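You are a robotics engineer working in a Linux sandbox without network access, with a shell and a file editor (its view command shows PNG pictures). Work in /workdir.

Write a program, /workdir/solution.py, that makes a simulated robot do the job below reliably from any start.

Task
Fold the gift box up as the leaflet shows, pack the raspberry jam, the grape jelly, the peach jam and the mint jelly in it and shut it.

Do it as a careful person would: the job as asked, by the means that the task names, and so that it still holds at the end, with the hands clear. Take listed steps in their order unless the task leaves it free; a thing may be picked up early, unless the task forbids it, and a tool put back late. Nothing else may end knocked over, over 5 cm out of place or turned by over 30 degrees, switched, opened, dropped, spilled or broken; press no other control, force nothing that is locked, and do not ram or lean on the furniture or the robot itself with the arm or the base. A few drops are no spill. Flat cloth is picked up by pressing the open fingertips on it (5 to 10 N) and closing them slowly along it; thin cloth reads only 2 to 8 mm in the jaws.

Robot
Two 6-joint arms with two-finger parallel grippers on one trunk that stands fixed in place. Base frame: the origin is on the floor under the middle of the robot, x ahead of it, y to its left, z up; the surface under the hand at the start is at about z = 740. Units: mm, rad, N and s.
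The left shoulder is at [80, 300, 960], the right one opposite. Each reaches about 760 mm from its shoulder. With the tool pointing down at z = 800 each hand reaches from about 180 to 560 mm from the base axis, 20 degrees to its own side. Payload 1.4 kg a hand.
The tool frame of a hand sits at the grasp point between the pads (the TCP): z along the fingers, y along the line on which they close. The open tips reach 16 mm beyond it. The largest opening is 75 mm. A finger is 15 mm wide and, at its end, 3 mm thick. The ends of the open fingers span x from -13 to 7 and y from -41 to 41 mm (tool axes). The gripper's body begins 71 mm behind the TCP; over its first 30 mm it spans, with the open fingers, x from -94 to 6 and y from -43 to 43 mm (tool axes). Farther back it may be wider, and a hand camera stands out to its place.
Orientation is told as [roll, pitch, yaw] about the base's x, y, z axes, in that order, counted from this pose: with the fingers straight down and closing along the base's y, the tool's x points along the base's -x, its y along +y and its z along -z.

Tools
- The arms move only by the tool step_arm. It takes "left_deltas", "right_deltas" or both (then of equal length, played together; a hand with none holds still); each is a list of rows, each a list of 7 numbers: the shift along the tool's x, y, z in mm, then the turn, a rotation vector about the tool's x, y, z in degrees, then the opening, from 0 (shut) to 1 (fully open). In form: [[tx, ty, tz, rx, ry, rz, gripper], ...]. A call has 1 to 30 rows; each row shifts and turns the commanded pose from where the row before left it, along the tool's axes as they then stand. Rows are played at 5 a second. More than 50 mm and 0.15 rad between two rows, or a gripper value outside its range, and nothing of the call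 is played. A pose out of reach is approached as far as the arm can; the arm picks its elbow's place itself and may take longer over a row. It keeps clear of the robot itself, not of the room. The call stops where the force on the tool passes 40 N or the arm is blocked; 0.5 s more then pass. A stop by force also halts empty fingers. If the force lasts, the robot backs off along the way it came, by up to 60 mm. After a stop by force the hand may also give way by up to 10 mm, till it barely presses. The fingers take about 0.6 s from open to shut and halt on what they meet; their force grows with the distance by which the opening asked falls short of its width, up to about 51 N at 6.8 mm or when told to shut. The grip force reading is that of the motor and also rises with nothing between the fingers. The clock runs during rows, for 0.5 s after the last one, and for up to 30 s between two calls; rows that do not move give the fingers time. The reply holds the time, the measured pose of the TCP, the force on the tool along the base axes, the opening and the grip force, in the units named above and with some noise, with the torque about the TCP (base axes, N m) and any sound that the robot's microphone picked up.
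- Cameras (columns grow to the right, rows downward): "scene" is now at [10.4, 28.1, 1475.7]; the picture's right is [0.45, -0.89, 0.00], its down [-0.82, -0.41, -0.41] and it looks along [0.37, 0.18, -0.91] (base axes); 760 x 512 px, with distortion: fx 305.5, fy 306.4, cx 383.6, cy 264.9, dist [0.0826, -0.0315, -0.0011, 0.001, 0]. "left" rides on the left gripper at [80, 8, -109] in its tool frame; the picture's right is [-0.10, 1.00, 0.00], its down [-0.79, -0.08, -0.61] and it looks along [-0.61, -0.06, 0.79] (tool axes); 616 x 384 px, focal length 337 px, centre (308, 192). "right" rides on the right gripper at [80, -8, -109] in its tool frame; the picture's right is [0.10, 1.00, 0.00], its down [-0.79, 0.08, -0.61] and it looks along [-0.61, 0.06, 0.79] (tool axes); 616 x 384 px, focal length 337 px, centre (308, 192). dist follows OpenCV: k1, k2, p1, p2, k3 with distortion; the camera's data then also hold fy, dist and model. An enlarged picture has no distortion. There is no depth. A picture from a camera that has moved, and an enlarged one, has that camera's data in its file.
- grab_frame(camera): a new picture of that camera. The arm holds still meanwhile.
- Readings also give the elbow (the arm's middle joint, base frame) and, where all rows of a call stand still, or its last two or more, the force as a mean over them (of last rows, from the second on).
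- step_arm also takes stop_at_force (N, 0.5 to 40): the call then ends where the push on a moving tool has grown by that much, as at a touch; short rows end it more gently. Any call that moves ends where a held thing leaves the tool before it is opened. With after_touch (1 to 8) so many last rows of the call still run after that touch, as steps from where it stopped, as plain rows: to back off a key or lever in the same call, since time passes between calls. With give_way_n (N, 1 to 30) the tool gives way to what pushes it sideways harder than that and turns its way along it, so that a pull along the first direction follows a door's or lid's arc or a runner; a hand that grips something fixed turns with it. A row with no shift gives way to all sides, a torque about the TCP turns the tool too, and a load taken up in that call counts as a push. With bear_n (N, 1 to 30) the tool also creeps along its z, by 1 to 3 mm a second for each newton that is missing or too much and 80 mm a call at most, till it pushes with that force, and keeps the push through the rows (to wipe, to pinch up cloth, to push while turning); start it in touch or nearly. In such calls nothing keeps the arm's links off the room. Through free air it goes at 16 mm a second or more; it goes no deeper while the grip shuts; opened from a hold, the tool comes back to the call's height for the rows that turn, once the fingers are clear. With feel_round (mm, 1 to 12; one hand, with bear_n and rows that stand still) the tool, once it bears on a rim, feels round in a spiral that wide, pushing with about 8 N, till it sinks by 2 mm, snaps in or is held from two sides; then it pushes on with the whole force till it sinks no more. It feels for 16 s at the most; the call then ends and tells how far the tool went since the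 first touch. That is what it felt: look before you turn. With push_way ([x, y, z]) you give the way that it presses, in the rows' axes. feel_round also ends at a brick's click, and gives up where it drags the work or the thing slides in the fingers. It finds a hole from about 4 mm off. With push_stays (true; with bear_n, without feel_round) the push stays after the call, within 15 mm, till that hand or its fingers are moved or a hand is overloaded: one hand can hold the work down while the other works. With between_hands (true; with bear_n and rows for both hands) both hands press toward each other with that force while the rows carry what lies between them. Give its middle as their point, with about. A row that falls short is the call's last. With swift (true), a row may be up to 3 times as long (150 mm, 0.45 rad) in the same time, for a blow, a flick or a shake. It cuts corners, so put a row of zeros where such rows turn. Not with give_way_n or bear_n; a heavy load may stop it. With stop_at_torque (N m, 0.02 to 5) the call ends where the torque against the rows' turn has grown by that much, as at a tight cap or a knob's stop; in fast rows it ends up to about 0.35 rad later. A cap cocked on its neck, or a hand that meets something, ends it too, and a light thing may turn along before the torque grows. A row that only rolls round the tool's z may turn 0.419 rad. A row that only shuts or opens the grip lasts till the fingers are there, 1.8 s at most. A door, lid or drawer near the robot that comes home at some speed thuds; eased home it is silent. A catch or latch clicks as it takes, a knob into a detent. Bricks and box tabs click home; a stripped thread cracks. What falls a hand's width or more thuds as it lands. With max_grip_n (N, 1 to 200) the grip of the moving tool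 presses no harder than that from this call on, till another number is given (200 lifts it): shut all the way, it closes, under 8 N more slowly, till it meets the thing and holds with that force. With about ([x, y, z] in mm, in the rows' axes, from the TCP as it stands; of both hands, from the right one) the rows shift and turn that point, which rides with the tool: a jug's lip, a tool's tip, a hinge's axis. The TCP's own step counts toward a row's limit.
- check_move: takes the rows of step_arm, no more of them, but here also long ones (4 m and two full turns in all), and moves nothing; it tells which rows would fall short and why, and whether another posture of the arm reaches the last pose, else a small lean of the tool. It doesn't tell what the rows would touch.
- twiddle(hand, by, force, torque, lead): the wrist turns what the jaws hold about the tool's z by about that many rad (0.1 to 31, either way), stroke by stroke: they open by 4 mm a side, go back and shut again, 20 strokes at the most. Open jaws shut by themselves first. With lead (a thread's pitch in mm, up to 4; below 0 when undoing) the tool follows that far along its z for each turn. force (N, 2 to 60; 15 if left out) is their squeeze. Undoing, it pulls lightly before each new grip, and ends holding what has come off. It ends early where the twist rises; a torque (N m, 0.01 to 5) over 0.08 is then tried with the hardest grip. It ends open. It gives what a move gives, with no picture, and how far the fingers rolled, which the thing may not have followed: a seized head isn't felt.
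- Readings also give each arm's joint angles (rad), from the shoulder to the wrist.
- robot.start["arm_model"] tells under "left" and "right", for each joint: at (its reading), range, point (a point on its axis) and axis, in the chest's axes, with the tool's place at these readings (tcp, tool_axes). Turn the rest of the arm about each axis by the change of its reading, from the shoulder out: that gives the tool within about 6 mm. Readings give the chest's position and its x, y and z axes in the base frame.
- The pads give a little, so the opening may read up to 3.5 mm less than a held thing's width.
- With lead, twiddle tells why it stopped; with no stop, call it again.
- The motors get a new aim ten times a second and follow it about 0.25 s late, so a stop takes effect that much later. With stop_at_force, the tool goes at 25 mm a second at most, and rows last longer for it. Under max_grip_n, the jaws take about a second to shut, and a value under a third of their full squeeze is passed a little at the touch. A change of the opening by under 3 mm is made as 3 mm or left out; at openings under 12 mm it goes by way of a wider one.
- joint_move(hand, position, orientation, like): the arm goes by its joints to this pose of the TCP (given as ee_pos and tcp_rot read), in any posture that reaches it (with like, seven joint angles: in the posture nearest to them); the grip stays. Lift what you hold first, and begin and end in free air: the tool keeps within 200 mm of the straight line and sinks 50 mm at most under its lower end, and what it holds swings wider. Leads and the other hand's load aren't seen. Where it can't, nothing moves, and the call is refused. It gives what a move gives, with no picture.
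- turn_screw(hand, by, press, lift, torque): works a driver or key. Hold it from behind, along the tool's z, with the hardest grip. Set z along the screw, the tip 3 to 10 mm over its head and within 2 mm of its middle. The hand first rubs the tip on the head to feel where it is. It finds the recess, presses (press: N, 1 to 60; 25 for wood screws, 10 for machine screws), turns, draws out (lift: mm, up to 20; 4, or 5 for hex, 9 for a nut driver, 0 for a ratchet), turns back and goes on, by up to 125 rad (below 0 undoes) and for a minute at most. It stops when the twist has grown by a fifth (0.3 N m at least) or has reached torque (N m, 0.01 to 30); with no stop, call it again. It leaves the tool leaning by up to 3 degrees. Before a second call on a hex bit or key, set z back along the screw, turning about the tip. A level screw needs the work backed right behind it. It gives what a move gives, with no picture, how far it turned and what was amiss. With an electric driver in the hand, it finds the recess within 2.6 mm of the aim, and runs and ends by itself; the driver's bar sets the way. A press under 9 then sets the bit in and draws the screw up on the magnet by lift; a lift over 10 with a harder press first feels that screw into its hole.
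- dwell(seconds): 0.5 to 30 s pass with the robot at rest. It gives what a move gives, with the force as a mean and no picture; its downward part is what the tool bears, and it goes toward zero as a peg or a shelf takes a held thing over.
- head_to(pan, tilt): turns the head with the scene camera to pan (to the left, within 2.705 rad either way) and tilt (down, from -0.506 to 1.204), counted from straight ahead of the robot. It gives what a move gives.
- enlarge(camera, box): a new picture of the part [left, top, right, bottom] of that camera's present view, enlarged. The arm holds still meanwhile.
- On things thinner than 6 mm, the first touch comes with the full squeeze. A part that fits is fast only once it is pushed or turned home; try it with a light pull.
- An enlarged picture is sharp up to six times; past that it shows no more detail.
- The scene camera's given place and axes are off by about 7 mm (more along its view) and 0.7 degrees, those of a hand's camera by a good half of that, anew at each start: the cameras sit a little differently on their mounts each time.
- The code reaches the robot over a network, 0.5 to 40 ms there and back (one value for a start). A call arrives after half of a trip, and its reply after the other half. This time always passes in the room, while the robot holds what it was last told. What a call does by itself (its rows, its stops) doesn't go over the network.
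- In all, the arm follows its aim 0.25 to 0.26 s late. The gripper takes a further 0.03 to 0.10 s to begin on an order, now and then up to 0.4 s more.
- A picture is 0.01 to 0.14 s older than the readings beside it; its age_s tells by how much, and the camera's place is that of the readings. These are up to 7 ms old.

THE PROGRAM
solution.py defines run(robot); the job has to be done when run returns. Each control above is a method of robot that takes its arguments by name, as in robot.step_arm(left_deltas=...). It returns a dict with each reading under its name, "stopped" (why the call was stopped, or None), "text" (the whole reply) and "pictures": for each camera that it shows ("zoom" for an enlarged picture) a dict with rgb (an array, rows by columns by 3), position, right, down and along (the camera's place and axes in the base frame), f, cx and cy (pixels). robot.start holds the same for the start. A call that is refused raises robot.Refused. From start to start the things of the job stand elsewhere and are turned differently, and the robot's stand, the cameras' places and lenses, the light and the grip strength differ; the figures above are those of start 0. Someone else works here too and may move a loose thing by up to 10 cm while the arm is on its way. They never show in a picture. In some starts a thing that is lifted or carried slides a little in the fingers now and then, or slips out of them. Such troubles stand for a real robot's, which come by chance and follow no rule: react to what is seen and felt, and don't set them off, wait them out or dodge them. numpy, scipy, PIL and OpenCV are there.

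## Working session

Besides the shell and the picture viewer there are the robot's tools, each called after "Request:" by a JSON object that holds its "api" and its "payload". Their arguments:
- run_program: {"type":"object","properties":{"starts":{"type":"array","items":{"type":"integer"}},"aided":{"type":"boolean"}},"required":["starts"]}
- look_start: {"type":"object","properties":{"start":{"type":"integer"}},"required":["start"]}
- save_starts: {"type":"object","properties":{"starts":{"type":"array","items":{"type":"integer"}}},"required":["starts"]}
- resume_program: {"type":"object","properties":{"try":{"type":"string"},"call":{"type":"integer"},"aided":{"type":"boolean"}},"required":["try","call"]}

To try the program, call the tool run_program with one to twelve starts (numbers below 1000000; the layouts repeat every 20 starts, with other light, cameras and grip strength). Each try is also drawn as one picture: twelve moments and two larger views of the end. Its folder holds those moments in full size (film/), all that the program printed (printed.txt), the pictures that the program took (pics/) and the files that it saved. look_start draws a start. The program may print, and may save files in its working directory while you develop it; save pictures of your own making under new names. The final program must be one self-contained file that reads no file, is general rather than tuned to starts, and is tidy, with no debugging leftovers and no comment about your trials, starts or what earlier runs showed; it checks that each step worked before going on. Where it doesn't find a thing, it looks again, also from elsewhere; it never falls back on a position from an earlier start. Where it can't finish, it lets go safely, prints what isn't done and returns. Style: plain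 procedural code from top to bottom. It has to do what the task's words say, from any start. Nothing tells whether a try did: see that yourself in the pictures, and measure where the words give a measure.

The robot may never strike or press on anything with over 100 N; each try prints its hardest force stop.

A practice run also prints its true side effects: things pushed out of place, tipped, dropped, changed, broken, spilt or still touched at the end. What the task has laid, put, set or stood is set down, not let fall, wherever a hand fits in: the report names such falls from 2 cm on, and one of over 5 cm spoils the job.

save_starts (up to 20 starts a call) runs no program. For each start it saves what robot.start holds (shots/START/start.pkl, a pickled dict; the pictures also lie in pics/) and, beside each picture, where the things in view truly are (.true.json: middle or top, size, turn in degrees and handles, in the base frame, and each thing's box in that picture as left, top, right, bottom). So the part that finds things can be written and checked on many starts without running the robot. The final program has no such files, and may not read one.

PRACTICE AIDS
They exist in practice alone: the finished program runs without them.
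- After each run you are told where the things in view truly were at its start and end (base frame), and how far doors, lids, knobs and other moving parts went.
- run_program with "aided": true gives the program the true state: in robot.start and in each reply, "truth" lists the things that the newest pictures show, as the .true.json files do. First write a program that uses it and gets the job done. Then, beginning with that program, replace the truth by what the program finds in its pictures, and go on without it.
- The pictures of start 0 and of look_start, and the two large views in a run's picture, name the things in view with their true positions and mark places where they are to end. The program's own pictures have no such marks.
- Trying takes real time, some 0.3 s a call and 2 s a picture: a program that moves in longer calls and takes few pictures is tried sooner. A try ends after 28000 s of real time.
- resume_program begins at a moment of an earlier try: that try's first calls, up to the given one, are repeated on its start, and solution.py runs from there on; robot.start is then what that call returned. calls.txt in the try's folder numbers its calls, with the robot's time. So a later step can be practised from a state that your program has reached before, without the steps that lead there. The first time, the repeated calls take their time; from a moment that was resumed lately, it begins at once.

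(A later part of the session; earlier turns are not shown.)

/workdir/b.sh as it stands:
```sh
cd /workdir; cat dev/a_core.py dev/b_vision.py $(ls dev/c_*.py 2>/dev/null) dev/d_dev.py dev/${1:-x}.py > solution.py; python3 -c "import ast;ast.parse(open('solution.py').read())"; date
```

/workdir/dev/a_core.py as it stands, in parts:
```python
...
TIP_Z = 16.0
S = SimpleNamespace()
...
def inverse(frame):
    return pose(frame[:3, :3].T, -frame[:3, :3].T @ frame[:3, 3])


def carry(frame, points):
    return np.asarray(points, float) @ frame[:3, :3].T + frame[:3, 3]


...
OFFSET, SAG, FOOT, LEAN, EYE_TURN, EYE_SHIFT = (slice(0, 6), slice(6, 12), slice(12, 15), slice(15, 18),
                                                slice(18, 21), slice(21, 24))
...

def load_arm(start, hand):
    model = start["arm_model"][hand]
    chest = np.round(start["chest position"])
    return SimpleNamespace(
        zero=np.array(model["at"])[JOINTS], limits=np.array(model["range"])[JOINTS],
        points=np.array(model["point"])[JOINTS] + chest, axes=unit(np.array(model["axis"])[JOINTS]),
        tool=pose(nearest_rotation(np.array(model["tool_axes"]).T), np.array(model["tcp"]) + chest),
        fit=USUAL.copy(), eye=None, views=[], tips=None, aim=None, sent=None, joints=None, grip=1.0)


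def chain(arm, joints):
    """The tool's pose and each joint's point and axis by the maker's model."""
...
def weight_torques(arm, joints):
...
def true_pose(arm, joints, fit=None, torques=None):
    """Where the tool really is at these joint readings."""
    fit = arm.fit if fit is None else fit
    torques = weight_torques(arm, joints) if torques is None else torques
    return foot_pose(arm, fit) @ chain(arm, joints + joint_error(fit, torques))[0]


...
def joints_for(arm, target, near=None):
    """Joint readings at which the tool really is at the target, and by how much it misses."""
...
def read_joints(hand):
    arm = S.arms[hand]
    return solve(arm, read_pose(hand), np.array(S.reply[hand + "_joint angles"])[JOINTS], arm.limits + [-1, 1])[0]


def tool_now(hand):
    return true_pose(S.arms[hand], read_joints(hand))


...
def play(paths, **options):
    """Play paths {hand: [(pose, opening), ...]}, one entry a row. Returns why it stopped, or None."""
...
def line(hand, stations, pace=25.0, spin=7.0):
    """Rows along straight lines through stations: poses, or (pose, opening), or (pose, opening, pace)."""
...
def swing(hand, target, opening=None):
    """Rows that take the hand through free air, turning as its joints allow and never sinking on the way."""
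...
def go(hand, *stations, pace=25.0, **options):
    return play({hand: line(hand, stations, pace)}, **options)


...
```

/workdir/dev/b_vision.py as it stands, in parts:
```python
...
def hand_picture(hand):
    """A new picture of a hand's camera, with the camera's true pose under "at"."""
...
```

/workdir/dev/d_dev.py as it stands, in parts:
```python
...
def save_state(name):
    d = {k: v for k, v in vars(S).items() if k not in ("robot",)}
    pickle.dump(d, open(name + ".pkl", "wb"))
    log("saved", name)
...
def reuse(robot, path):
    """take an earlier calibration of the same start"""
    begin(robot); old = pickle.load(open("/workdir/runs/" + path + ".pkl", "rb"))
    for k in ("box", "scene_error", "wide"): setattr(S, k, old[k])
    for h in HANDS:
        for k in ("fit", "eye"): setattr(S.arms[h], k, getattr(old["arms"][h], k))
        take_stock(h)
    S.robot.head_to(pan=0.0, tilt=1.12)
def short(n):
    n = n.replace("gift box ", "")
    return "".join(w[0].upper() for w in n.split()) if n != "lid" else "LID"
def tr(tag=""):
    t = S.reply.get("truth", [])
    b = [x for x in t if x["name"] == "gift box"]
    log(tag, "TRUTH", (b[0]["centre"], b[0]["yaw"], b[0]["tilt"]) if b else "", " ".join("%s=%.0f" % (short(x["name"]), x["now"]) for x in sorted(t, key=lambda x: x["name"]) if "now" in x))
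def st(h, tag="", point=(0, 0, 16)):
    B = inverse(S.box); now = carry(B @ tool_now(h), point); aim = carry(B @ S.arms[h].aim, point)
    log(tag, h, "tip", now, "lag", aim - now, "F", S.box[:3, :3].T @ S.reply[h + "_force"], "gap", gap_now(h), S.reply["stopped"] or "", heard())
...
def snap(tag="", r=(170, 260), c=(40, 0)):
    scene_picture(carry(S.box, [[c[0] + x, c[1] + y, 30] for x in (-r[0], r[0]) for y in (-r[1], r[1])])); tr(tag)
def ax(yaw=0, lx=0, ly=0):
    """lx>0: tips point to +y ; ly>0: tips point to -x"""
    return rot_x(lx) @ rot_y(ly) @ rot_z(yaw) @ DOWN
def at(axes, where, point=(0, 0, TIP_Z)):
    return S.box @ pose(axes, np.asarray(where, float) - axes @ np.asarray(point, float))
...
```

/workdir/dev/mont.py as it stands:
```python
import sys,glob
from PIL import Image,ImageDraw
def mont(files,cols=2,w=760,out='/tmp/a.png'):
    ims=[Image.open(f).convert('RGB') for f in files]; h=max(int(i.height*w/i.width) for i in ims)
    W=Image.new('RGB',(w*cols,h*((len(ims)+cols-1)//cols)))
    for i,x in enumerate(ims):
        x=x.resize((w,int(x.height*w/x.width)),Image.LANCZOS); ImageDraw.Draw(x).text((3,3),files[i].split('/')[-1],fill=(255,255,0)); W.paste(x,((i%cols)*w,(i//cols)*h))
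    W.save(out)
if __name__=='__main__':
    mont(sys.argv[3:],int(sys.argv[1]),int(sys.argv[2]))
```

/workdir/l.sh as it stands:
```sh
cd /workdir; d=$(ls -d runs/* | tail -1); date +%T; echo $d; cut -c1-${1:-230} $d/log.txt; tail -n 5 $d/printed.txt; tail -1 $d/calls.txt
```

Request:
{"api": "run_program", "payload": {"starts": [2], "aided": true}}

```text
start 2: the program ran to its end; ended at 33 s after 39 calls; force stops 0; side effects: none; picture: runs/008_start2/film.png
truly, at the start (base frame, mm): gift box middle [384.0, -2.0, 741.0], turned -88.0 degrees; raspberry jam middle [479.0, 220.0, 761.0], turned -178.0 degrees; gift box inside top [388.0, -2.0, 743.0], turned -88.0 degrees; grape jelly middle [597.0, 288.0, 761.0], turned 22.0 degrees; peach jam middle [460.0, -335.0, 761.0], turned -1.0 degrees; mint jelly middle [593.0, -352.0, 761.0], turned -43.0 degrees; gift box left outer wall middle [379.0, 154.0, 741.0], turned to -0.0 degrees (shut 90.0, open 0.0); gift box left wall top middle [378.0, 190.0, 741.0], turned to -0.0 degrees (shut 90.0, open 0.0); gift box left front ear middle [308.0, 133.0, 741.0], turned to -0.0 degrees (shut 90.0, open 0.0); gift box left inner wall middle [377.0, 224.0, 741.0], turned to -0.0 degrees (shut 90.0, open 0.0); gift box left back ear middle [452.0, 138.0, 741.0], turned to 0.0 degrees (shut 90.0, open 0.0); gift box right front ear middle [316.0, -142.0, 741.0], turned to -0.0 degrees (shut 90.0, open 0.0); gift box left lid wing middle [525.0, 137.0, 741.0], turned to 0.0 degrees (shut 90.0, open 0.0); gift box front wall middle [310.0, -4.0, 741.0], turned to -0.0 degrees (shut 90.0, open 0.0); gift box right outer wall middle [388.0, -158.0, 741.0], turned to -0.0 degrees (shut 90.0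, open 0.0); gift box right wall top middle [389.0, -194.0, 741.0], turned to -0.0 degrees (shut 90.0, open 0.0)
truly, at the end (base frame, mm): gift box middle [384.0, -2.0, 741.0], turned -88.0 degrees; raspberry jam middle [479.0, 220.0, 761.0], turned -178.0 degrees; gift box inside top [388.0, -2.0, 743.0], turned -88.0 degrees; grape jelly middle [597.0, 288.0, 761.0], turned 22.0 degrees; peach jam middle [460.0, -335.0, 761.0], turned -1.0 degrees; mint jelly middle [593.0, -352.0, 761.0], turned -43.0 degrees; gift box right inner wall middle [390.0, -229.0, 741.0], turned to -0.0 degrees (shut 90.0, open 0.0); gift box right wall top middle [389.0, -194.0, 741.0], turned to -0.0 degrees (shut 90.0, open 0.0); gift box right outer wall middle [388.0, -158.0, 741.0], turned to -0.0 degrees (shut 90.0, open 0.0); gift box right front ear middle [316.0, -142.0, 741.0], turned to -0.0 degrees (shut 90.0, open 0.0); gift box right back ear middle [460.0, -138.0, 741.0], turned to 0.0 degrees (shut 90.0, open 0.0); gift box left outer wall middle [379.0, 154.0, 741.0], turned to -0.0 degrees (shut 90.0, open 0.0); gift box left wall top middle [378.0, 190.0, 741.0], turned to -0.0 degrees (shut 90.0, open 0.0); gift box left front ear middle [308.0, 133.0, 741.0], turned to -0.0 degrees (shut 90.0, open 0.0); gift box left inner wall middle [377.0, 224.0, 741.0], turned to -0.0 degrees (shut 90.0, open 0.0); gift box left back ear middle [452.0, 138.0, 741.0], turned to 0.0 degrees (shut 90.0, open 0.0)
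truly, parts that move: gift box left outer wall turns from 90 (shut) to 0 (open) degrees: -0 at the start, -0 to -0 on the way, -0 at the end; gift box left wall top turns from 90 (shut) to 0 (open) degrees: -0 at the start, -0 to -0 on the way, -0 at the end; gift box left front ear turns from 90 (shut) to 0 (open) degrees: -0 at the start, -0 to -0 on the way, -0 at the end; gift box left inner wall turns from 90 (shut) to 0 (open) degrees: -0 at the start, -0 to -0 on the way, -0 at the end; gift box left back ear turns from 90 (shut) to 0 (open) degrees: 0 at the start, 0 to 0 on the way, 0 at the end; gift box right front ear turns from 90 (shut) to 0 (open) degrees: -0 at the start, -0 to -0 on the way, -0 at the end; gift box left lid wing turns from 90 (shut) to 0 (open) degrees: 0 at the start, 0 to 0 on the way, 0 at the end; gift box front wall turns from 90 (shut) to 0 (open) degrees: -0 at the start, -0 to -0 on the way, -0 at the end
```

```bash
cd /workdir; sh l.sh 260
```

```text
13:32:39
runs/008_start2
   5.8 (0, 0, -10) right tip [ -31.6 -292.3   -1.8] lag [ 1.6  2.3 -8.2] F [ 0.4 -0.5 25.3] gap 0.00  
   5.8 right dq(mrad) [  4.   22.7   4.1 -32.9  -6.3   0.8] tau(cNm) [ 15.3 731.5 372.3 -67.6 -12.    2.3]
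   7.6 (0, 0, -10) right tip [ -31.6 -292.3   -1.8] lag [ 1.6  2.3 -8.2] F [ 0.7  1.2 25.2] gap 0.00  
   7.6 right dq(mrad) [  4.   22.7   4.1 -32.9  -6.3   0.8] tau(cNm) [-38.5 739.9 389.7 -54.9  20.1  -2.2]
   9.5 (8, 0, -10) right tip [ -30.4 -291.5   -1.7] lag [ 8.4  1.5 -8.3] F [ 0.2 -0.2 24.1] gap 0.00  
   9.5 right dq(mrad) [  2.3  18.4   4.  -56.6  -4.6   1.2] tau(cNm) [  6.2 696.4 337.1 -85.1  -1.3   0.7]
  11.3 (-8, 0, -10) right tip [ -34.  -291.6   -2.6] lag [-4.   1.6 -7.4] F [ 3.9 -0.  26.4] gap 0.00  
  11.3 right dq(mrad) [  1.8  18.3  12.5 -21.7  -6.1   0.7] tau(cNm) [  1.  799.1 511.7  -5.9  -1.9  -0.7]
  13.1 (0, 8, -10) right tip [ -31.  -290.    -1.9] lag [ 1.   8.  -8.1] F [ 0.5 -3.1 25.5] gap 0.00  
  13.1 right dq(mrad) [  2.9  15.   15.6 -44.7 -37.   10.8] tau(cNm) [ 97.8 738.8 373.5 -72.7 -62.3  12.6]
  15.0 (0, -8, -10) right tip [ -31.6 -293.9   -2. ] lag [ 1.6 -4.1 -8. ] F [ 1.3  1.6 25.1] gap 0.00  
  15.0 right dq(mrad) [ -0.6  15.7  13.9 -44.5  20.4  -3.7] tau(cNm) [-50.4 745.1 405.  -49.9  31.2  -6.2]
  16.8 (0, 0, -10) right tip [ -32.3 -291.1   -2.6] lag [ 2.3  1.1 -7.4] F [ 0.9 -1.4 25.8] gap 0.00  
  16.8 right dq(mrad) [  4.6  15.4  11.  -41.7   2.8   7.5] tau(cNm) [ 43.6 754.7 394.6 -62.6 -22.1   4.5]
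  18.6 (0, 0, -16) right tip [ -35.6 -291.3   -5.8] lag [  5.6   1.3 -10.2] F [ 0.9 -0.5 30.2] gap 0.00  
  18.6 right dq(mrad) [  3.9  21.3  12.3 -62.6   0.5   6.7] tau(cNm) [ 19.5 879.8 447.5 -78.1  -5.2  -2.4]
  20.5  right tip [ -33.4 -291.1   -2.7] lag [ 3.4  1.1 -9.3] F [ 2.1 -2.  27.2] gap 0.00  
  20.5 right dq(mrad) [  2.4  21.9   9.5 -49.3  -3.7  -0.7] tau(cNm) [ 61.  815.7 463.  -42.3  -2.7  -3.6]
  22.5  right tip [ -33.3 -291.8   -2.6] lag [ 3.3  1.8 -9.4] F [ 1.9  0.7 25.3] gap 0.00  
  22.5 right dq(mrad) [ -0.3  23.1   6.8 -45.8  -9.2   2.6] tau(cNm) [-19.1 759.9 430.  -37.2 -21.4   2.3]
  24.5  right tip [ -32.4 -292.1   -2. ] lag [  2.4   2.1 -10. ] F [ 4.3  0.6 23.7] gap 0.00  
  24.5 right dq(mrad) [ -0.9  27.2   1.7 -36.8 -12.5   1.8] tau(cNm) [-20.8 767.3 476.3 -21.3   2.2   1. ]
  26.7  right tip [ -34.  -291.5   -2.6] lag [ 4.   1.5 -9.4] F [ 0.3 -0.8 30.9] gap 0.00  
  26.7 right dq(mrad) [ -1.6  24.7  10.  -54.6 -10.    4.3] tau(cNm) [ 23.  839.  439.2 -71.1 -13.4   4.9]
  32.2  right tip [ -34.  -291.5   -2.6] lag [ 4.   1.5 -9.4] F [ 1.1 -0.1 30. ] gap 0.00  
  32.2 right dq(mrad) [ -1.6  24.7  10.  -54.6 -10.    4.3] tau(cNm) [  3.8 831.  461.8 -49.6  -6.1   1.4]
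  32.2 0 [74.2 -0. ] 68.58
  32.2 1 [41.5  6.9] 365.07
  32.2 2 [16.6  4.1] 386.90
  32.2 3 [14.3  0.1] 12.50
  32.2 4 [14.2  0. ] 13.83
  32.2 5 [ 9.9 -0. ] 7.92
  33.3 260 0 every row is in reach
  33.3 260 90 every row is in reach
  33.3 230 0 every row is in reach
  33.3 230 90 every row is in reach
  33.3 200 0 every row is in reach
  33.3 200 90 right hand would fall short: row 1 (row 1: the arm would meet the robot's body; short by 9.0 mm and 0.052 rad; no clear posture reaches the last pose from here; it does with the tool turned by [-0.192, 0.192, 0.0] rad about the base axes)
  33.3 170 0 right hand would fall short: row 1 (row 1: the arm would meet the robot's body; short by 4.0 mm and 0.0 rad; no clear posture reaches the last pose from here; it does with the tool turned by [-0.192, 0.192, 0.0] rad about the base axes)
  33.3 170 90 right hand would fall short: row 1 (row 1: the arm would meet the robot's body; short by 49.0 mm and 0.244 rad; no clear posture reaches the last pose from here; it does with the tool turned by [0.0, 0.524, 0.0] rad about the base axes)
  33.3 140 0 right hand would fall short: row 1 (row 1: the arm would meet the robot's body; short by 51.0 mm and 0.0 rad; no clear posture reaches the last pose from here)
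  33.3 140 90 right hand would fall short: row 1 (row 1: the arm would meet the robot's body; short by 87.0 mm and 0.419 rad; no clear posture reaches the last pose from here)
39 33.4 s check_move
```

```bash
cd /workdir; python3 - <<'EOF'
s=open('dev/a_core.py').read()
s=s.replace('''def tool_now(hand):
    return true_pose(S.arms[hand], read_joints(hand))
''','''def load_torques(arm, joints, force, torque=(0, 0, 0), point=(0, 0, 0)):
    """Joint torques (N m) from a force at a point of the tool and a torque, both along the room's axes."""
    tool, points, axes = chain(arm, joints)
    return np.cross(axes, carry(tool, point) - points) @ force / 1000 + axes @ torque


def tool_now(hand, loaded=False):
    arm, joints = S.arms[hand], read_joints(hand)
    torques = weight_torques(arm, joints)
    if loaded:
        torques = torques + load_torques(arm, joints, S.reply[hand + "_force"], S.reply[hand + "_wrist_torque"])
    return true_pose(arm, joints, torques=torques)


def pushing(hand, target, force, point=(0, 0, TIP_Z)):
    """The pose to ask for so that the tool, held at the target by what it touches, pushes with that force (box axes)."""
    arm = S.arms[hand]
    joints, _ = joints_for(arm, target)
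    torques = load_torques(arm, joints, S.box[:3, :3] @ force, point=point)
    return true_pose(arm, joints + torques * (1 / STIFFNESS + np.radians(arm.fit[SAG])))
''')
s=s.replace('''

def load_arm(''','''STIFFNESS = np.array([250.0, 300.0, 300.0, 14.0, 14.0, 10.0])


def load_arm(''')
open('dev/a_core.py','w').write(s)
s=open('dev/d_dev.py').read()
s=s.replace("carry(B @ tool_now(h), point)","carry(B @ tool_now(h, True), point)")
s+='''
def cs(a): return np.cos(np.radians(a)), np.sin(np.radians(a))
'''
open('dev/d_dev.py','w').write(s)
EOF
cat > dev/x.py <<'EOF'
def run(robot):
    reuse(robot, "006_start2/cal")
    L = ax(-90, 0, -12); R = ax(0, 25); 
    play({"right": swing("right", at(R, (10, -60, 40)), 0), "left": swing("left", at(L, (-113, 70, 40)), 0)})
    play({"right": line("right", [at(R, (10, -60, 8)), (pushing("right", at(R, (10, -60, 4)), [0, 0, -20]), 0, 4)]),
          "left": line("left", [at(L, (-113, 70, 5)), (at(L, (-113, 70, -0.5)), 0, 2)])})
    st("right"); st("left")
    go("left", at(L, (-112, 70, 0.8))); st("left")
    for f in (3, 6, 10):
        go("left", pushing("left", at(L, (-109, 70, 0.8)), [f, 0, 0]), pace=4); st("left", f)
    st("right")
    for a in (2, 4, 7, 10, 15, 20, 30, 45):
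        c, s = cs(a)
        go("left", pushing("left", at(L, (-41.5 - 67 * c, 70, 0.8 + 66 * s)), [10 * c, 0, -10 * s + 1.5]), pace=3); st("left", a); tr()
        if a == 7: hand_picture("left"); tr()
    snap(); hand_picture("left"); tr()
    go("left", at(L, (-120, 70, 45))); tr(); snap()
    save_state("s")
EOF
sh b.sh
```

```text
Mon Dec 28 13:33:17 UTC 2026
```

Request:
{"api": "run_program", "payload": {"starts": [2], "aided": true}}

```text
start 2: the program ran to its end; ended at 20 s after 20 calls; force stops 0; side effects: gift is still touched; picture: runs/009_start2/film.png
truly, at the start (base frame, mm): gift box middle [384.0, -2.0, 741.0], turned -88.0 degrees; raspberry jam middle [479.0, 220.0, 761.0], turned -178.0 degrees; gift box inside top [388.0, -2.0, 743.0], turned -88.0 degrees; grape jelly middle [597.0, 288.0, 761.0], turned 22.0 degrees; peach jam middle [460.0, -335.0, 761.0], turned -1.0 degrees; mint jelly middle [593.0, -352.0, 761.0], turned -43.0 degrees; gift box left outer wall middle [379.0, 154.0, 741.0], turned to -0.0 degrees (shut 90.0, open 0.0); gift box left wall top middle [378.0, 190.0, 741.0], turned to -0.0 degrees (shut 90.0, open 0.0); gift box left front ear middle [308.0, 133.0, 741.0], turned to -0.0 degrees (shut 90.0, open 0.0); gift box left inner wall middle [377.0, 224.0, 741.0], turned to -0.0 degrees (shut 90.0, open 0.0); gift box left back ear middle [452.0, 138.0, 741.0], turned to 0.0 degrees (shut 90.0, open 0.0); gift box right front ear middle [316.0, -142.0, 741.0], turned to -0.0 degrees (shut 90.0, open 0.0); gift box left lid wing middle [525.0, 137.0, 741.0], turned to 0.0 degrees (shut 90.0, open 0.0); gift box front wall middle [310.0, -4.0, 741.0], turned to -0.0 degrees (shut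 90.0, open 0.0); gift box right outer wall middle [388.0, -158.0, 741.0], turned to -0.0 degrees (shut 90.0, open 0.0); gift box right wall top middle [389.0, -194.0, 741.0], turned to -0.0 degrees (shut 90.0, open 0.0)
truly, at the end (base frame, mm): gift box middle [386.0, -3.0, 741.0], turned -89.0 degrees; raspberry jam middle [479.0, 220.0, 761.0], turned -178.0 degrees; gift box inside top [390.0, -3.0, 743.0], turned -89.0 degrees; grape jelly middle [597.0, 288.0, 761.0], turned 22.0 degrees; peach jam middle [460.0, -335.0, 761.0], turned -1.0 degrees; mint jelly middle [593.0, -352.0, 761.0], turned -43.0 degrees; gift box right outer wall middle [388.0, -159.0, 742.0], turned to 0.0 degrees (shut 90.0, open 0.0); gift box right back ear middle [460.0, -140.0, 742.0], turned to 0.0 degrees (shut 90.0, open 0.0); gift box back wall middle [460.0, -2.0, 742.0], turned to 0.0 degrees (shut 90.0, open 0.0); gift box left front ear middle [312.0, 134.0, 742.0], turned to 0.0 degrees (shut 90.0, open 0.0); gift box front wall middle [312.0, -3.0, 742.0], turned to 0.0 degrees (shut 90.0, open 0.0); gift box right front ear middle [315.0, -141.0, 742.0], turned to 0.0 degrees (shut 90.0, open 0.0); gift box right wall top middle [388.0, -195.0, 742.0], turned to -0.0 degrees (shut 90.0, open 0.0); gift box right lid wing middle [532.0, -136.0, 742.0], turned to 0.0 degrees (shut 90.0, open 0.0); gift box lid middle [533.0, -1.0, 742.0], turned to -0.0 degrees (shut 90.0, open 0.0); gift box right inner wall middle [389.0, -229.0, 742.0], turned to -0.0 degrees (shut 90.0, open 0.0)
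truly, parts that move: gift box left outer wall turns from 90 (shut) to 0 (open) degrees: -0 at the start, -0 to 0.1 on the way, 0.1 at the end; gift box left wall top turns from 90 (shut) to 0 (open) degrees: -0 at the start, -0 to -0 on the way, -0 at the end; gift box left front ear turns from 90 (shut) to 0 (open) degrees: -0 at the start, -0 to -0 on the way, 0 at the end; gift box left inner wall turns from 90 (shut) to 0 (open) degrees: -0 at the start, -0 to -0 on the way, -0 at the end; gift box left back ear turns from 90 (shut) to 0 (open) degrees: 0 at the start, 0 to 0 on the way, 0 at the end; gift box right front ear turns from 90 (shut) to 0 (open) degrees: -0 at the start, -0 to -0 on the way, 0 at the end; gift box left lid wing turns from 90 (shut) to 0 (open) degrees: 0 at the start, 0 to 0 on the way, 0 at the end; gift box front wall turns from 90 (shut) to 0 (open) degrees: -0 at the start, -0 to -0 on the way, 0 at the end
```

```bash
cd /workdir; sh l.sh; d=$(ls -d runs/* | tail -1); python3 dev/mont.py 2 600 $(ls $d/pics/*.png | tail -n +4)
```

```text
13:34:49
runs/009_start2
   7.0  right tip [ 11.3 -61.3   2.2] lag [ -8.6 -28.3 -22.1] F [ 2.3  0.6 22.1] gap 0.00  
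   7.0  left tip [-113.8   70.8    0.8] lag [ 0.8 -0.8 -1.3] F [-0.2  0.3  0.2] gap 0.00  
   7.7  left tip [-112.7   70.8    1. ] lag [ 0.7 -0.8 -0.2] F [-1.2  0.6  0.3] gap 0.00  
   9.0 3 left tip [-108.8   70.9    1.5] lag [11.4 -5.1  2.3] F [-4.4  0.9 -0.4] gap 0.00  
  10.2 6 left tip [-88.6  63.5   7.2] lag [ 2.5 -1.8  0.1] F [-0.6  0.2 -0.7] gap 0.00  
  11.5 10 left tip [-71.   56.5  13.2] lag [-0.1  0.1 -0.2] F [ 0.3  0.2 -1.4] gap 0.00  
  11.5  right tip [ 10.2 -62.1   2. ] lag [ -7.5 -27.6 -21.9] F [ 0.7 -0.7 23. ] gap 0.00  
  12.4 2 left tip [-70.6  57.1  14.9] lag [ 0.7 -0.3  1.2] F [-0.6  0.4 -1.8] gap 0.00  
  12.4  TRUTH ([386.0, -3.0, 741.0], -89.0, 0) BW=0 FW=0 LFE=0 LOW=0 LID=-0 RBE=0 RFE=0 RLW=0 ROW=0 RWT=-0
  13.1 4 left tip [-69.7  56.5  16.7] lag [-0.4  0.4  1.4] F [ 0.3 -0.3 -0.6] gap 0.00  
  13.1  TRUTH ([386.0, -3.0, 741.0], -89.0, 0) BW=0 FW=0 LFE=0 LOW=0 LID=-0 RBE=0 RFE=0 RLW=0 ROW=0 RWT=-0
  13.9 7 left tip [-69.4  55.5  21.4] lag [-0.8  1.3 -0.3] F [ 0.5 -1.6 -1.1] gap 0.00  
  13.9  TRUTH ([386.0, -3.0, 741.0], -89.0, 0) BW=0 FW=0 LFE=0 LOW=0 LID=-0 RBE=0 RFE=0 RLW=0 ROW=0 RWT=-0
  13.9  TRUTH ([386.0, -3.0, 741.0], -89.0, 0) BW=0 FW=0 LFE=0 LOW=0 LID=-0 RBE=0 RFE=0 RLW=0 ROW=0 RWT=-0
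  14.6 10 left tip [-69.6  56.3  24.2] lag [-0.7  0.5 -0.1] F [ 0.6 -0.3 -0.5] gap 0.00  
  14.6  TRUTH ([386.0, -3.0, 741.0], -89.0, 0) BW=0 FW=0 LFE=0 LOW=0 LID=-0 RBE=0 RFE=0 RLW=0 ROW=0 RWT=-0
  15.5 15 left tip [-70.4  58.5  28.2] lag [ 0.1 -1.5  0.5] F [-0.6  1.4 -0.1] gap 0.00  
  15.5  TRUTH ([386.0, -3.0, 741.0], -89.0, 0) BW=0 FW=0 LFE=0 LOW=0 LID=-0 RBE=0 RFE=0 RLW=0 ROW=0 RWT=-0
  16.4 20 left tip [-69.9  57.9  32.4] lag [-0.1 -0.7  0.8] F [-0.5 -0.1 -1.2] gap 0.00  
  16.4  TRUTH ([386.0, -3.0, 741.0], -89.0, 0) BW=0 FW=0 LFE=0 LOW=0 LID=-0 RBE=0 RFE=0 RLW=0 ROW=0 RWT=-0
  17.6 30 left tip [-69.6  59.4  41.2] lag [ 0.9 -1.5  0.2] F [-1.7  0.6 -0.3] gap 0.00  
  17.6  TRUTH ([386.0, -3.0, 741.0], -89.0, 0) BW=0 FW=0 LFE=0 LOW=0 LID=-0 RBE=0 RFE=0 RLW=0 ROW=0 RWT=-0
  18.9 45 left tip [-65.3  59.1  50.6] lag [0.1 0.5 0.6] F [-0.3 -1.3 -0.8] gap 0.00  
  18.9  TRUTH ([386.0, -3.0, 741.0], -89.0, 0) BW=0 FW=0 LFE=0 LOW=0 LID=-0 RBE=0 RFE=0 RLW=0 ROW=0 RWT=-0
  18.9  TRUTH ([386.0, -3.0, 741.0], -89.0, 0) BW=0 FW=0 LFE=0 LOW=0 LID=-0 RBE=0 RFE=0 RLW=0 ROW=0 RWT=-0
  18.9  TRUTH ([386.0, -3.0, 741.0], -89.0, 0) BW=0 FW=0 LFE=0 LOW=0 LID=-0 RBE=0 RFE=0 RLW=0 ROW=0 RWT=-0
  20.1  TRUTH ([386.0, -3.0, 741.0], -89.0, 0) BW=0 FW=0 LFE=0 LID=-0 RBE=0 RFE=0 RIW=-0 RLW=0 ROW=0 RWT=-0
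  20.1  TRUTH ([386.0, -3.0, 741.0], -89.0, 0) BW=0 FW=0 LFE=0 LID=-0 RBE=0 RFE=0 RIW=-0 RLW=0 ROW=0 RWT=-0
  20.1 saved s
20 20.1 s enlarge
```

View /tmp/a.png

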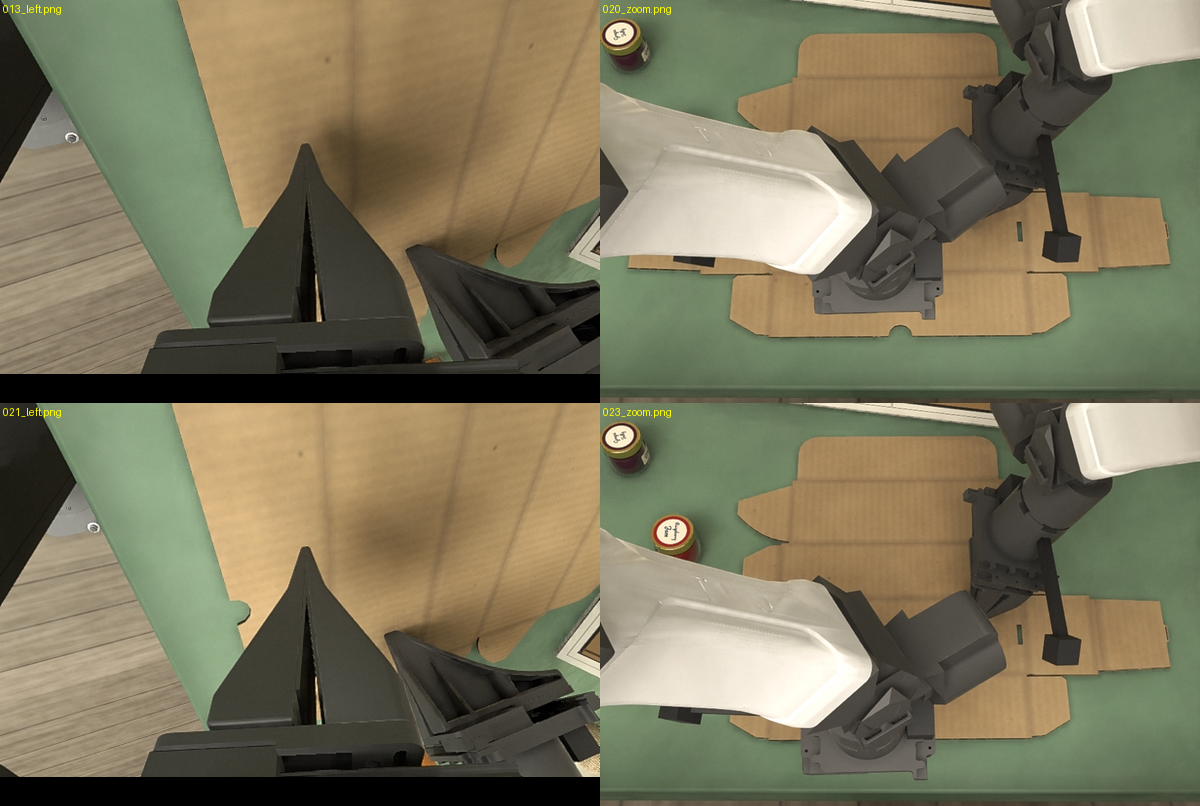

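```bash
cd /workdir; cat >> dev/d_dev.py <<'EOF'
def ang(*names):
    return " ".join("%s=%.1f" % (short(x["name"]), x["now"]) for x in S.reply.get("truth", []) if "now" in x and (short(x["name"]) in names or not names and abs(x["now"]) > 0.4))
def sync_box():
    """box pose from the truth, carried into the calibrated frame"""
    t = {x["name"]: x for x in S.reply["truth"]}; t0 = {x["name"]: x for x in S.robot.start["truth"]}
EOF
cat > dev/x.py <<'EOF'
def run(robot):
    reuse(robot, "006_start2/cal")
    R = ax(0, 0)
    play({"right": swing("right", at(R, (10, -20, 40)), 1), "left": swing("left", at(ax(0, -12), (20, 270, 40)), 0)})
    go("right", at(R, (10, -20, 8)), (at(R, (10, -20, -10)), 1, 4)); st("right")
    hand_picture("left")
    for name, L, g, pt, push in (("shut12", ax(0, -12), 0, (0, -3, 16), 14), ("pad15", ax(0, -15), 1, (0, 37.5, 16), 14), ("pad45", ax(0, -45), 1, (0, 37.5, 16), 8)):
        go("left", (at(L, (20, 264, 15), pt), g), (at(L, (20, 264, 4), pt), g), (at(L, (20, 264, -1), pt), g, 2)); st("left", name, pt)
        z0 = carry(inverse(S.box) @ tool_now("left", True), pt)[2]
        go("left", at(L, (20, 262, z0 + 0.3), pt)); st("left", "", pt)
        go("left", at(L, (20, 258 - push, z0 + 0.3), pt), pace=4); st("left", "push", pt)
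        for z in (2, 4, 7, 12, 20):
            go("left", at(L, (20, 258 - push - z * z / 126, z0 + z), pt), pace=2); st("left", ang("LIW", "LWT", "LOW"), pt)
        hand_picture("left")
        go("left", at(L, (20, 275, 25), pt)); tr()
    save_state("s")
EOF
sh b.sh
```

```text
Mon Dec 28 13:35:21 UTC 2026
```

Request:
{"api": "run_program", "payload": {"starts": [2], "aided": true}}

```text
start 2: the program ran to its end; ended at 36 s after 34 calls; force stops 0; side effects: gift is still touched; picture: runs/010_start2/film.png
truly, at the start (base frame, mm): gift box middle [384.0, -2.0, 741.0], turned -88.0 degrees; raspberry jam middle [479.0, 220.0, 761.0], turned -178.0 degrees; gift box inside top [388.0, -2.0, 743.0], turned -88.0 degrees; grape jelly middle [597.0, 288.0, 761.0], turned 22.0 degrees; peach jam middle [460.0, -335.0, 761.0], turned -1.0 degrees; mint jelly middle [593.0, -352.0, 761.0], turned -43.0 degrees; gift box left outer wall middle [379.0, 154.0, 741.0], turned to -0.0 degrees (shut 90.0, open 0.0); gift box left wall top middle [378.0, 190.0, 741.0], turned to -0.0 degrees (shut 90.0, open 0.0); gift box left front ear middle [308.0, 133.0, 741.0], turned to -0.0 degrees (shut 90.0, open 0.0); gift box left inner wall middle [377.0, 224.0, 741.0], turned to -0.0 degrees (shut 90.0, open 0.0); gift box left back ear middle [452.0, 138.0, 741.0], turned to 0.0 degrees (shut 90.0, open 0.0); gift box right front ear middle [316.0, -142.0, 741.0], turned to -0.0 degrees (shut 90.0, open 0.0); gift box left lid wing middle [525.0, 137.0, 741.0], turned to 0.0 degrees (shut 90.0, open 0.0); gift box front wall middle [310.0, -4.0, 741.0], turned to -0.0 degrees (shut 90.0, open 0.0); gift box right outer wall middle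 [388.0, -158.0, 741.0], turned to -0.0 degrees (shut 90.0, open 0.0); gift box right wall top middle [389.0, -194.0, 741.0], turned to -0.0 degrees (shut 90.0, open 0.0)
truly, at the end (base frame, mm): gift box middle [384.0, -2.0, 741.0], turned -88.0 degrees; raspberry jam middle [479.0, 220.0, 761.0], turned -178.0 degrees; gift box inside top [388.0, -2.0, 743.0], turned -88.0 degrees; grape jelly middle [597.0, 288.0, 761.0], turned 22.0 degrees; gift box back wall middle [458.0, 0.0, 741.0], turned to 0.0 degrees (shut 90.0, open 0.0); gift box left inner wall middle [377.0, 224.0, 742.0], turned to 0.7 degrees (shut 90.0, open 0.0); gift box front wall middle [310.0, -4.0, 741.0], turned to 0.0 degrees (shut 90.0, open 0.0); gift box left wall top middle [378.0, 189.0, 742.0], turned to 0.6 degrees (shut 90.0, open 0.0); gift box left outer wall middle [379.0, 154.0, 742.0], turned to 0.0 degrees (shut 90.0, open 0.0); gift box right back ear middle [460.0, -138.0, 741.0], turned to 0.0 degrees (shut 90.0, open 0.0); gift box right outer wall middle [388.0, -158.0, 741.0], turned to 0.0 degrees (shut 90.0, open 0.0); gift box lid middle [530.0, 2.0, 741.0], turned to -0.0 degrees (shut 90.0, open 0.0); gift box left back ear middle [452.0, 137.0, 742.0], turned to 0.0 degrees (shut 90.0, open 0.0); gift box right front ear middle [315.0, -142.0, 741.0], turned to 0.0 degrees (shut 90.0, open 0.0); gift box left front ear middle [308.0, 133.0, 742.0], turned to 0.0 degrees (shut 90.0, open 0.0); gift box right wall top middle [389.0, -194.0, 742.0], turned to -0.0 degrees (shut 90.0, open 0.0)
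truly, parts that move: gift box left outer wall turns from 90 (shut) to 0 (open) degrees: -0 at the start, -0 to 2.9 on the way, 0 at the end; gift box left wall top turns from 90 (shut) to 0 (open) degrees: -0 at the start, -0 to 5.6 on the way, 0.6 at the end; gift box left front ear turns from 90 (shut) to 0 (open) degrees: -0 at the start, -0 to -0 on the way, 0 at the end; gift box left inner wall turns from 90 (shut) to 0 (open) degrees: -0 at the start, -0 to 5.3 on the way, 0.7 at the end; gift box left back ear turns from 90 (shut) to 0 (open) degrees: 0 at the start, 0 to 0 on the way, 0 at the end; gift box right front ear turns from 90 (shut) to 0 (open) degrees: -0 at the start, -0 to -0 on the way, 0 at the end; gift box left lid wing turns from 90 (shut) to 0 (open) degrees: 0 at the start, 0 to 0 on the way, 0 at the end; gift box front wall turns from 90 (shut) to 0 (open) degrees: -0 at the start, -0 to -0 on the way, 0 at the end
```

```bash
cd /workdir; sh l.sh
```

```text
13:37:46
runs/010_start2
   4.8  right tip [  9.7 -18.4   2. ] lag [  0.3  -1.6 -12. ] F [ 0.6  0.2 16.1] gap 74.80  
   6.5 shut12 left tip [ 19.5 265.1   1.2] lag [ 0.5 -1.1 -2.2] F [-1.3  0.7  4.1] gap 0.00  
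   7.2  left tip [ 21.5 263.8   1.7] lag [-1.5 -1.8 -0.1] F [1.  0.8 0.5] gap 0.00  
   8.8 push left tip [ 19.8 257.6   1. ] lag [  0.2 -13.6   0.5] F [-0.3  6.   3.5] gap 0.00  
   9.5 LIW=-0.0 LWT=-0.0 LOW=0.0 left tip [ 20.7 257.5   1.1] lag [ -0.7 -13.6   2.2] F [0.4 5.1 1.5] gap 0.00  
  10.4 LIW=0.0 LWT=0.0 LOW=0.5 left tip [ 20.5 257.7   2.3] lag [ -0.5 -13.8   2.9] F [ 0.4  5.4 -1. ] gap 0.00  
  11.3 LIW=0.4 LWT=0.5 LOW=0.9 left tip [ 20.6 257.7   4.4] lag [ -0.6 -14.1   3.8] F [ 0.8  4.7 -0.6] gap 0.00  
  12.4 LIW=2.1 LWT=2.4 LOW=1.7 left tip [ 18.9 257.1  10.4] lag [  1.1 -14.3   2.8] F [-1.1  4.1  0.1] gap 0.00  
  14.0 LIW=5.2 LWT=5.4 LOW=1.9 left tip [ 19.9 255.7  17.7] lag [  0.1 -14.8   3.5] F [-0.3  4.1 -0.4] gap 0.00  
  14.9  TRUTH ([384.0, -2.0, 741.0], -88.0, 0) BW=0 FW=0 LBE=0 LIW=1 LOW=0 LWT=0 LID=-0 RBE=0 RFE=0 ROW=0
  16.8 pad15 left tip [ 21.3 264.9   0.9] lag [-1.3 -0.9 -1.9] F [0.8 0.6 0.5] gap 74.80  
  17.6  left tip [ 20.3 263.2   1.9] lag [-0.3 -1.2 -0.7] F [-0.4 -0.6  0.2] gap 74.80  
  19.1 push left tip [ 20.5 258.4   1. ] lag [ -0.5 -14.4   0.2] F [1.  4.3 2.4] gap 75.00  
  19.8 LIW=0.3 LWT=0.3 LOW=0.1 left tip [ 20.1 258.4   1.1] lag [ -0.1 -14.4   1.8] F [ 0.2  4.5 -0.1] gap 75.00  
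  20.7 LIW=0.3 LWT=0.3 LOW=0.5 left tip [ 19.7 258.1   2.2] lag [  0.3 -14.2   2.8] F [-0.2  4.5 -0.1] gap 75.00  
  21.7 LIW=0.3 LWT=0.5 LOW=2.2 left tip [ 21.6 257.9   6.5] lag [ -1.6 -14.3   1.5] F [ 1.9  4.2 -1.1] gap 75.00  
  22.8 LIW=1.9 LWT=2.2 LOW=2.7 left tip [ 20.8 257.8  11.6] lag [ -0.8 -14.9   1.4] F [ 0.7  4.2 -0.2] gap 75.00  
  24.3 LIW=5.3 LWT=5.6 LOW=2.9 left tip [ 21.2 256.5  19.5] lag [ -1.2 -15.6   1.4] F [ 1.5  5.  -0.6] gap 75.00  
  25.2  TRUTH ([384.0, -2.0, 741.0], -88.0, 0) BW=0 FW=0 LBE=0 LIW=1 LOW=-0 LWT=0 LID=-0 RBE=0 RFE=0 ROW=0
  27.6 pad45 left tip [ 20.7 264.5   2.1] lag [-0.7 -0.5 -3.1] F [0.2 1.6 2.6] gap 74.60  
  28.3  left tip [ 18.9 262.5   2.5] lag [ 1.1 -0.5 -0.2] F [-0.9 -0.3 -0.1] gap 74.80  
  29.6 push left tip [ 21.4 258.5   1.8] lag [-1.4 -8.5  0.6] F [1.  7.9 6.8] gap 74.80  
  30.4 LIW=0.5 LWT=0.4 LOW=0.0 left tip [ 20.3 258.7   1.8] lag [-0.3 -8.7  2.3] F [-0.6  6.2  3.8] gap 74.80  
  31.3 LIW=0.5 LWT=0.4 LOW=0.0 left tip [ 21.2 259.1   1.7] lag [-1.2 -9.3  4.4] F [1.1 6.7 1.6] gap 75.00  
  32.2 LIW=0.5 LWT=0.4 LOW=0.4 left tip [ 20.1 258.9   3.1] lag [-0.1 -9.3  6. ] F [-0.9  4.1 -0.8] gap 75.00  
  33.3 LIW=1.1 LWT=1.3 LOW=1.9 left tip [ 19.7 258.8   8.4] lag [  0.3 -10.    5.7] F [-1.3  3.6 -0.5] gap 75.00  
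  34.8 LIW=0.7 LWT=0.6 LOW=0.0 left tip [ 21.4 250.6  19.8] lag [-1.4 -3.7  2.3] F [-0.3  0.4 -0.5] gap 74.80  
  35.8  TRUTH ([384.0, -2.0, 741.0], -88.0, 0) BW=0 FW=0 LBE=0 LIW=1 LOW=0 LWT=1 LID=-0 RBE=0 RFE=0 ROW=0
  35.8 saved s
34 35.8 s step_arm
```

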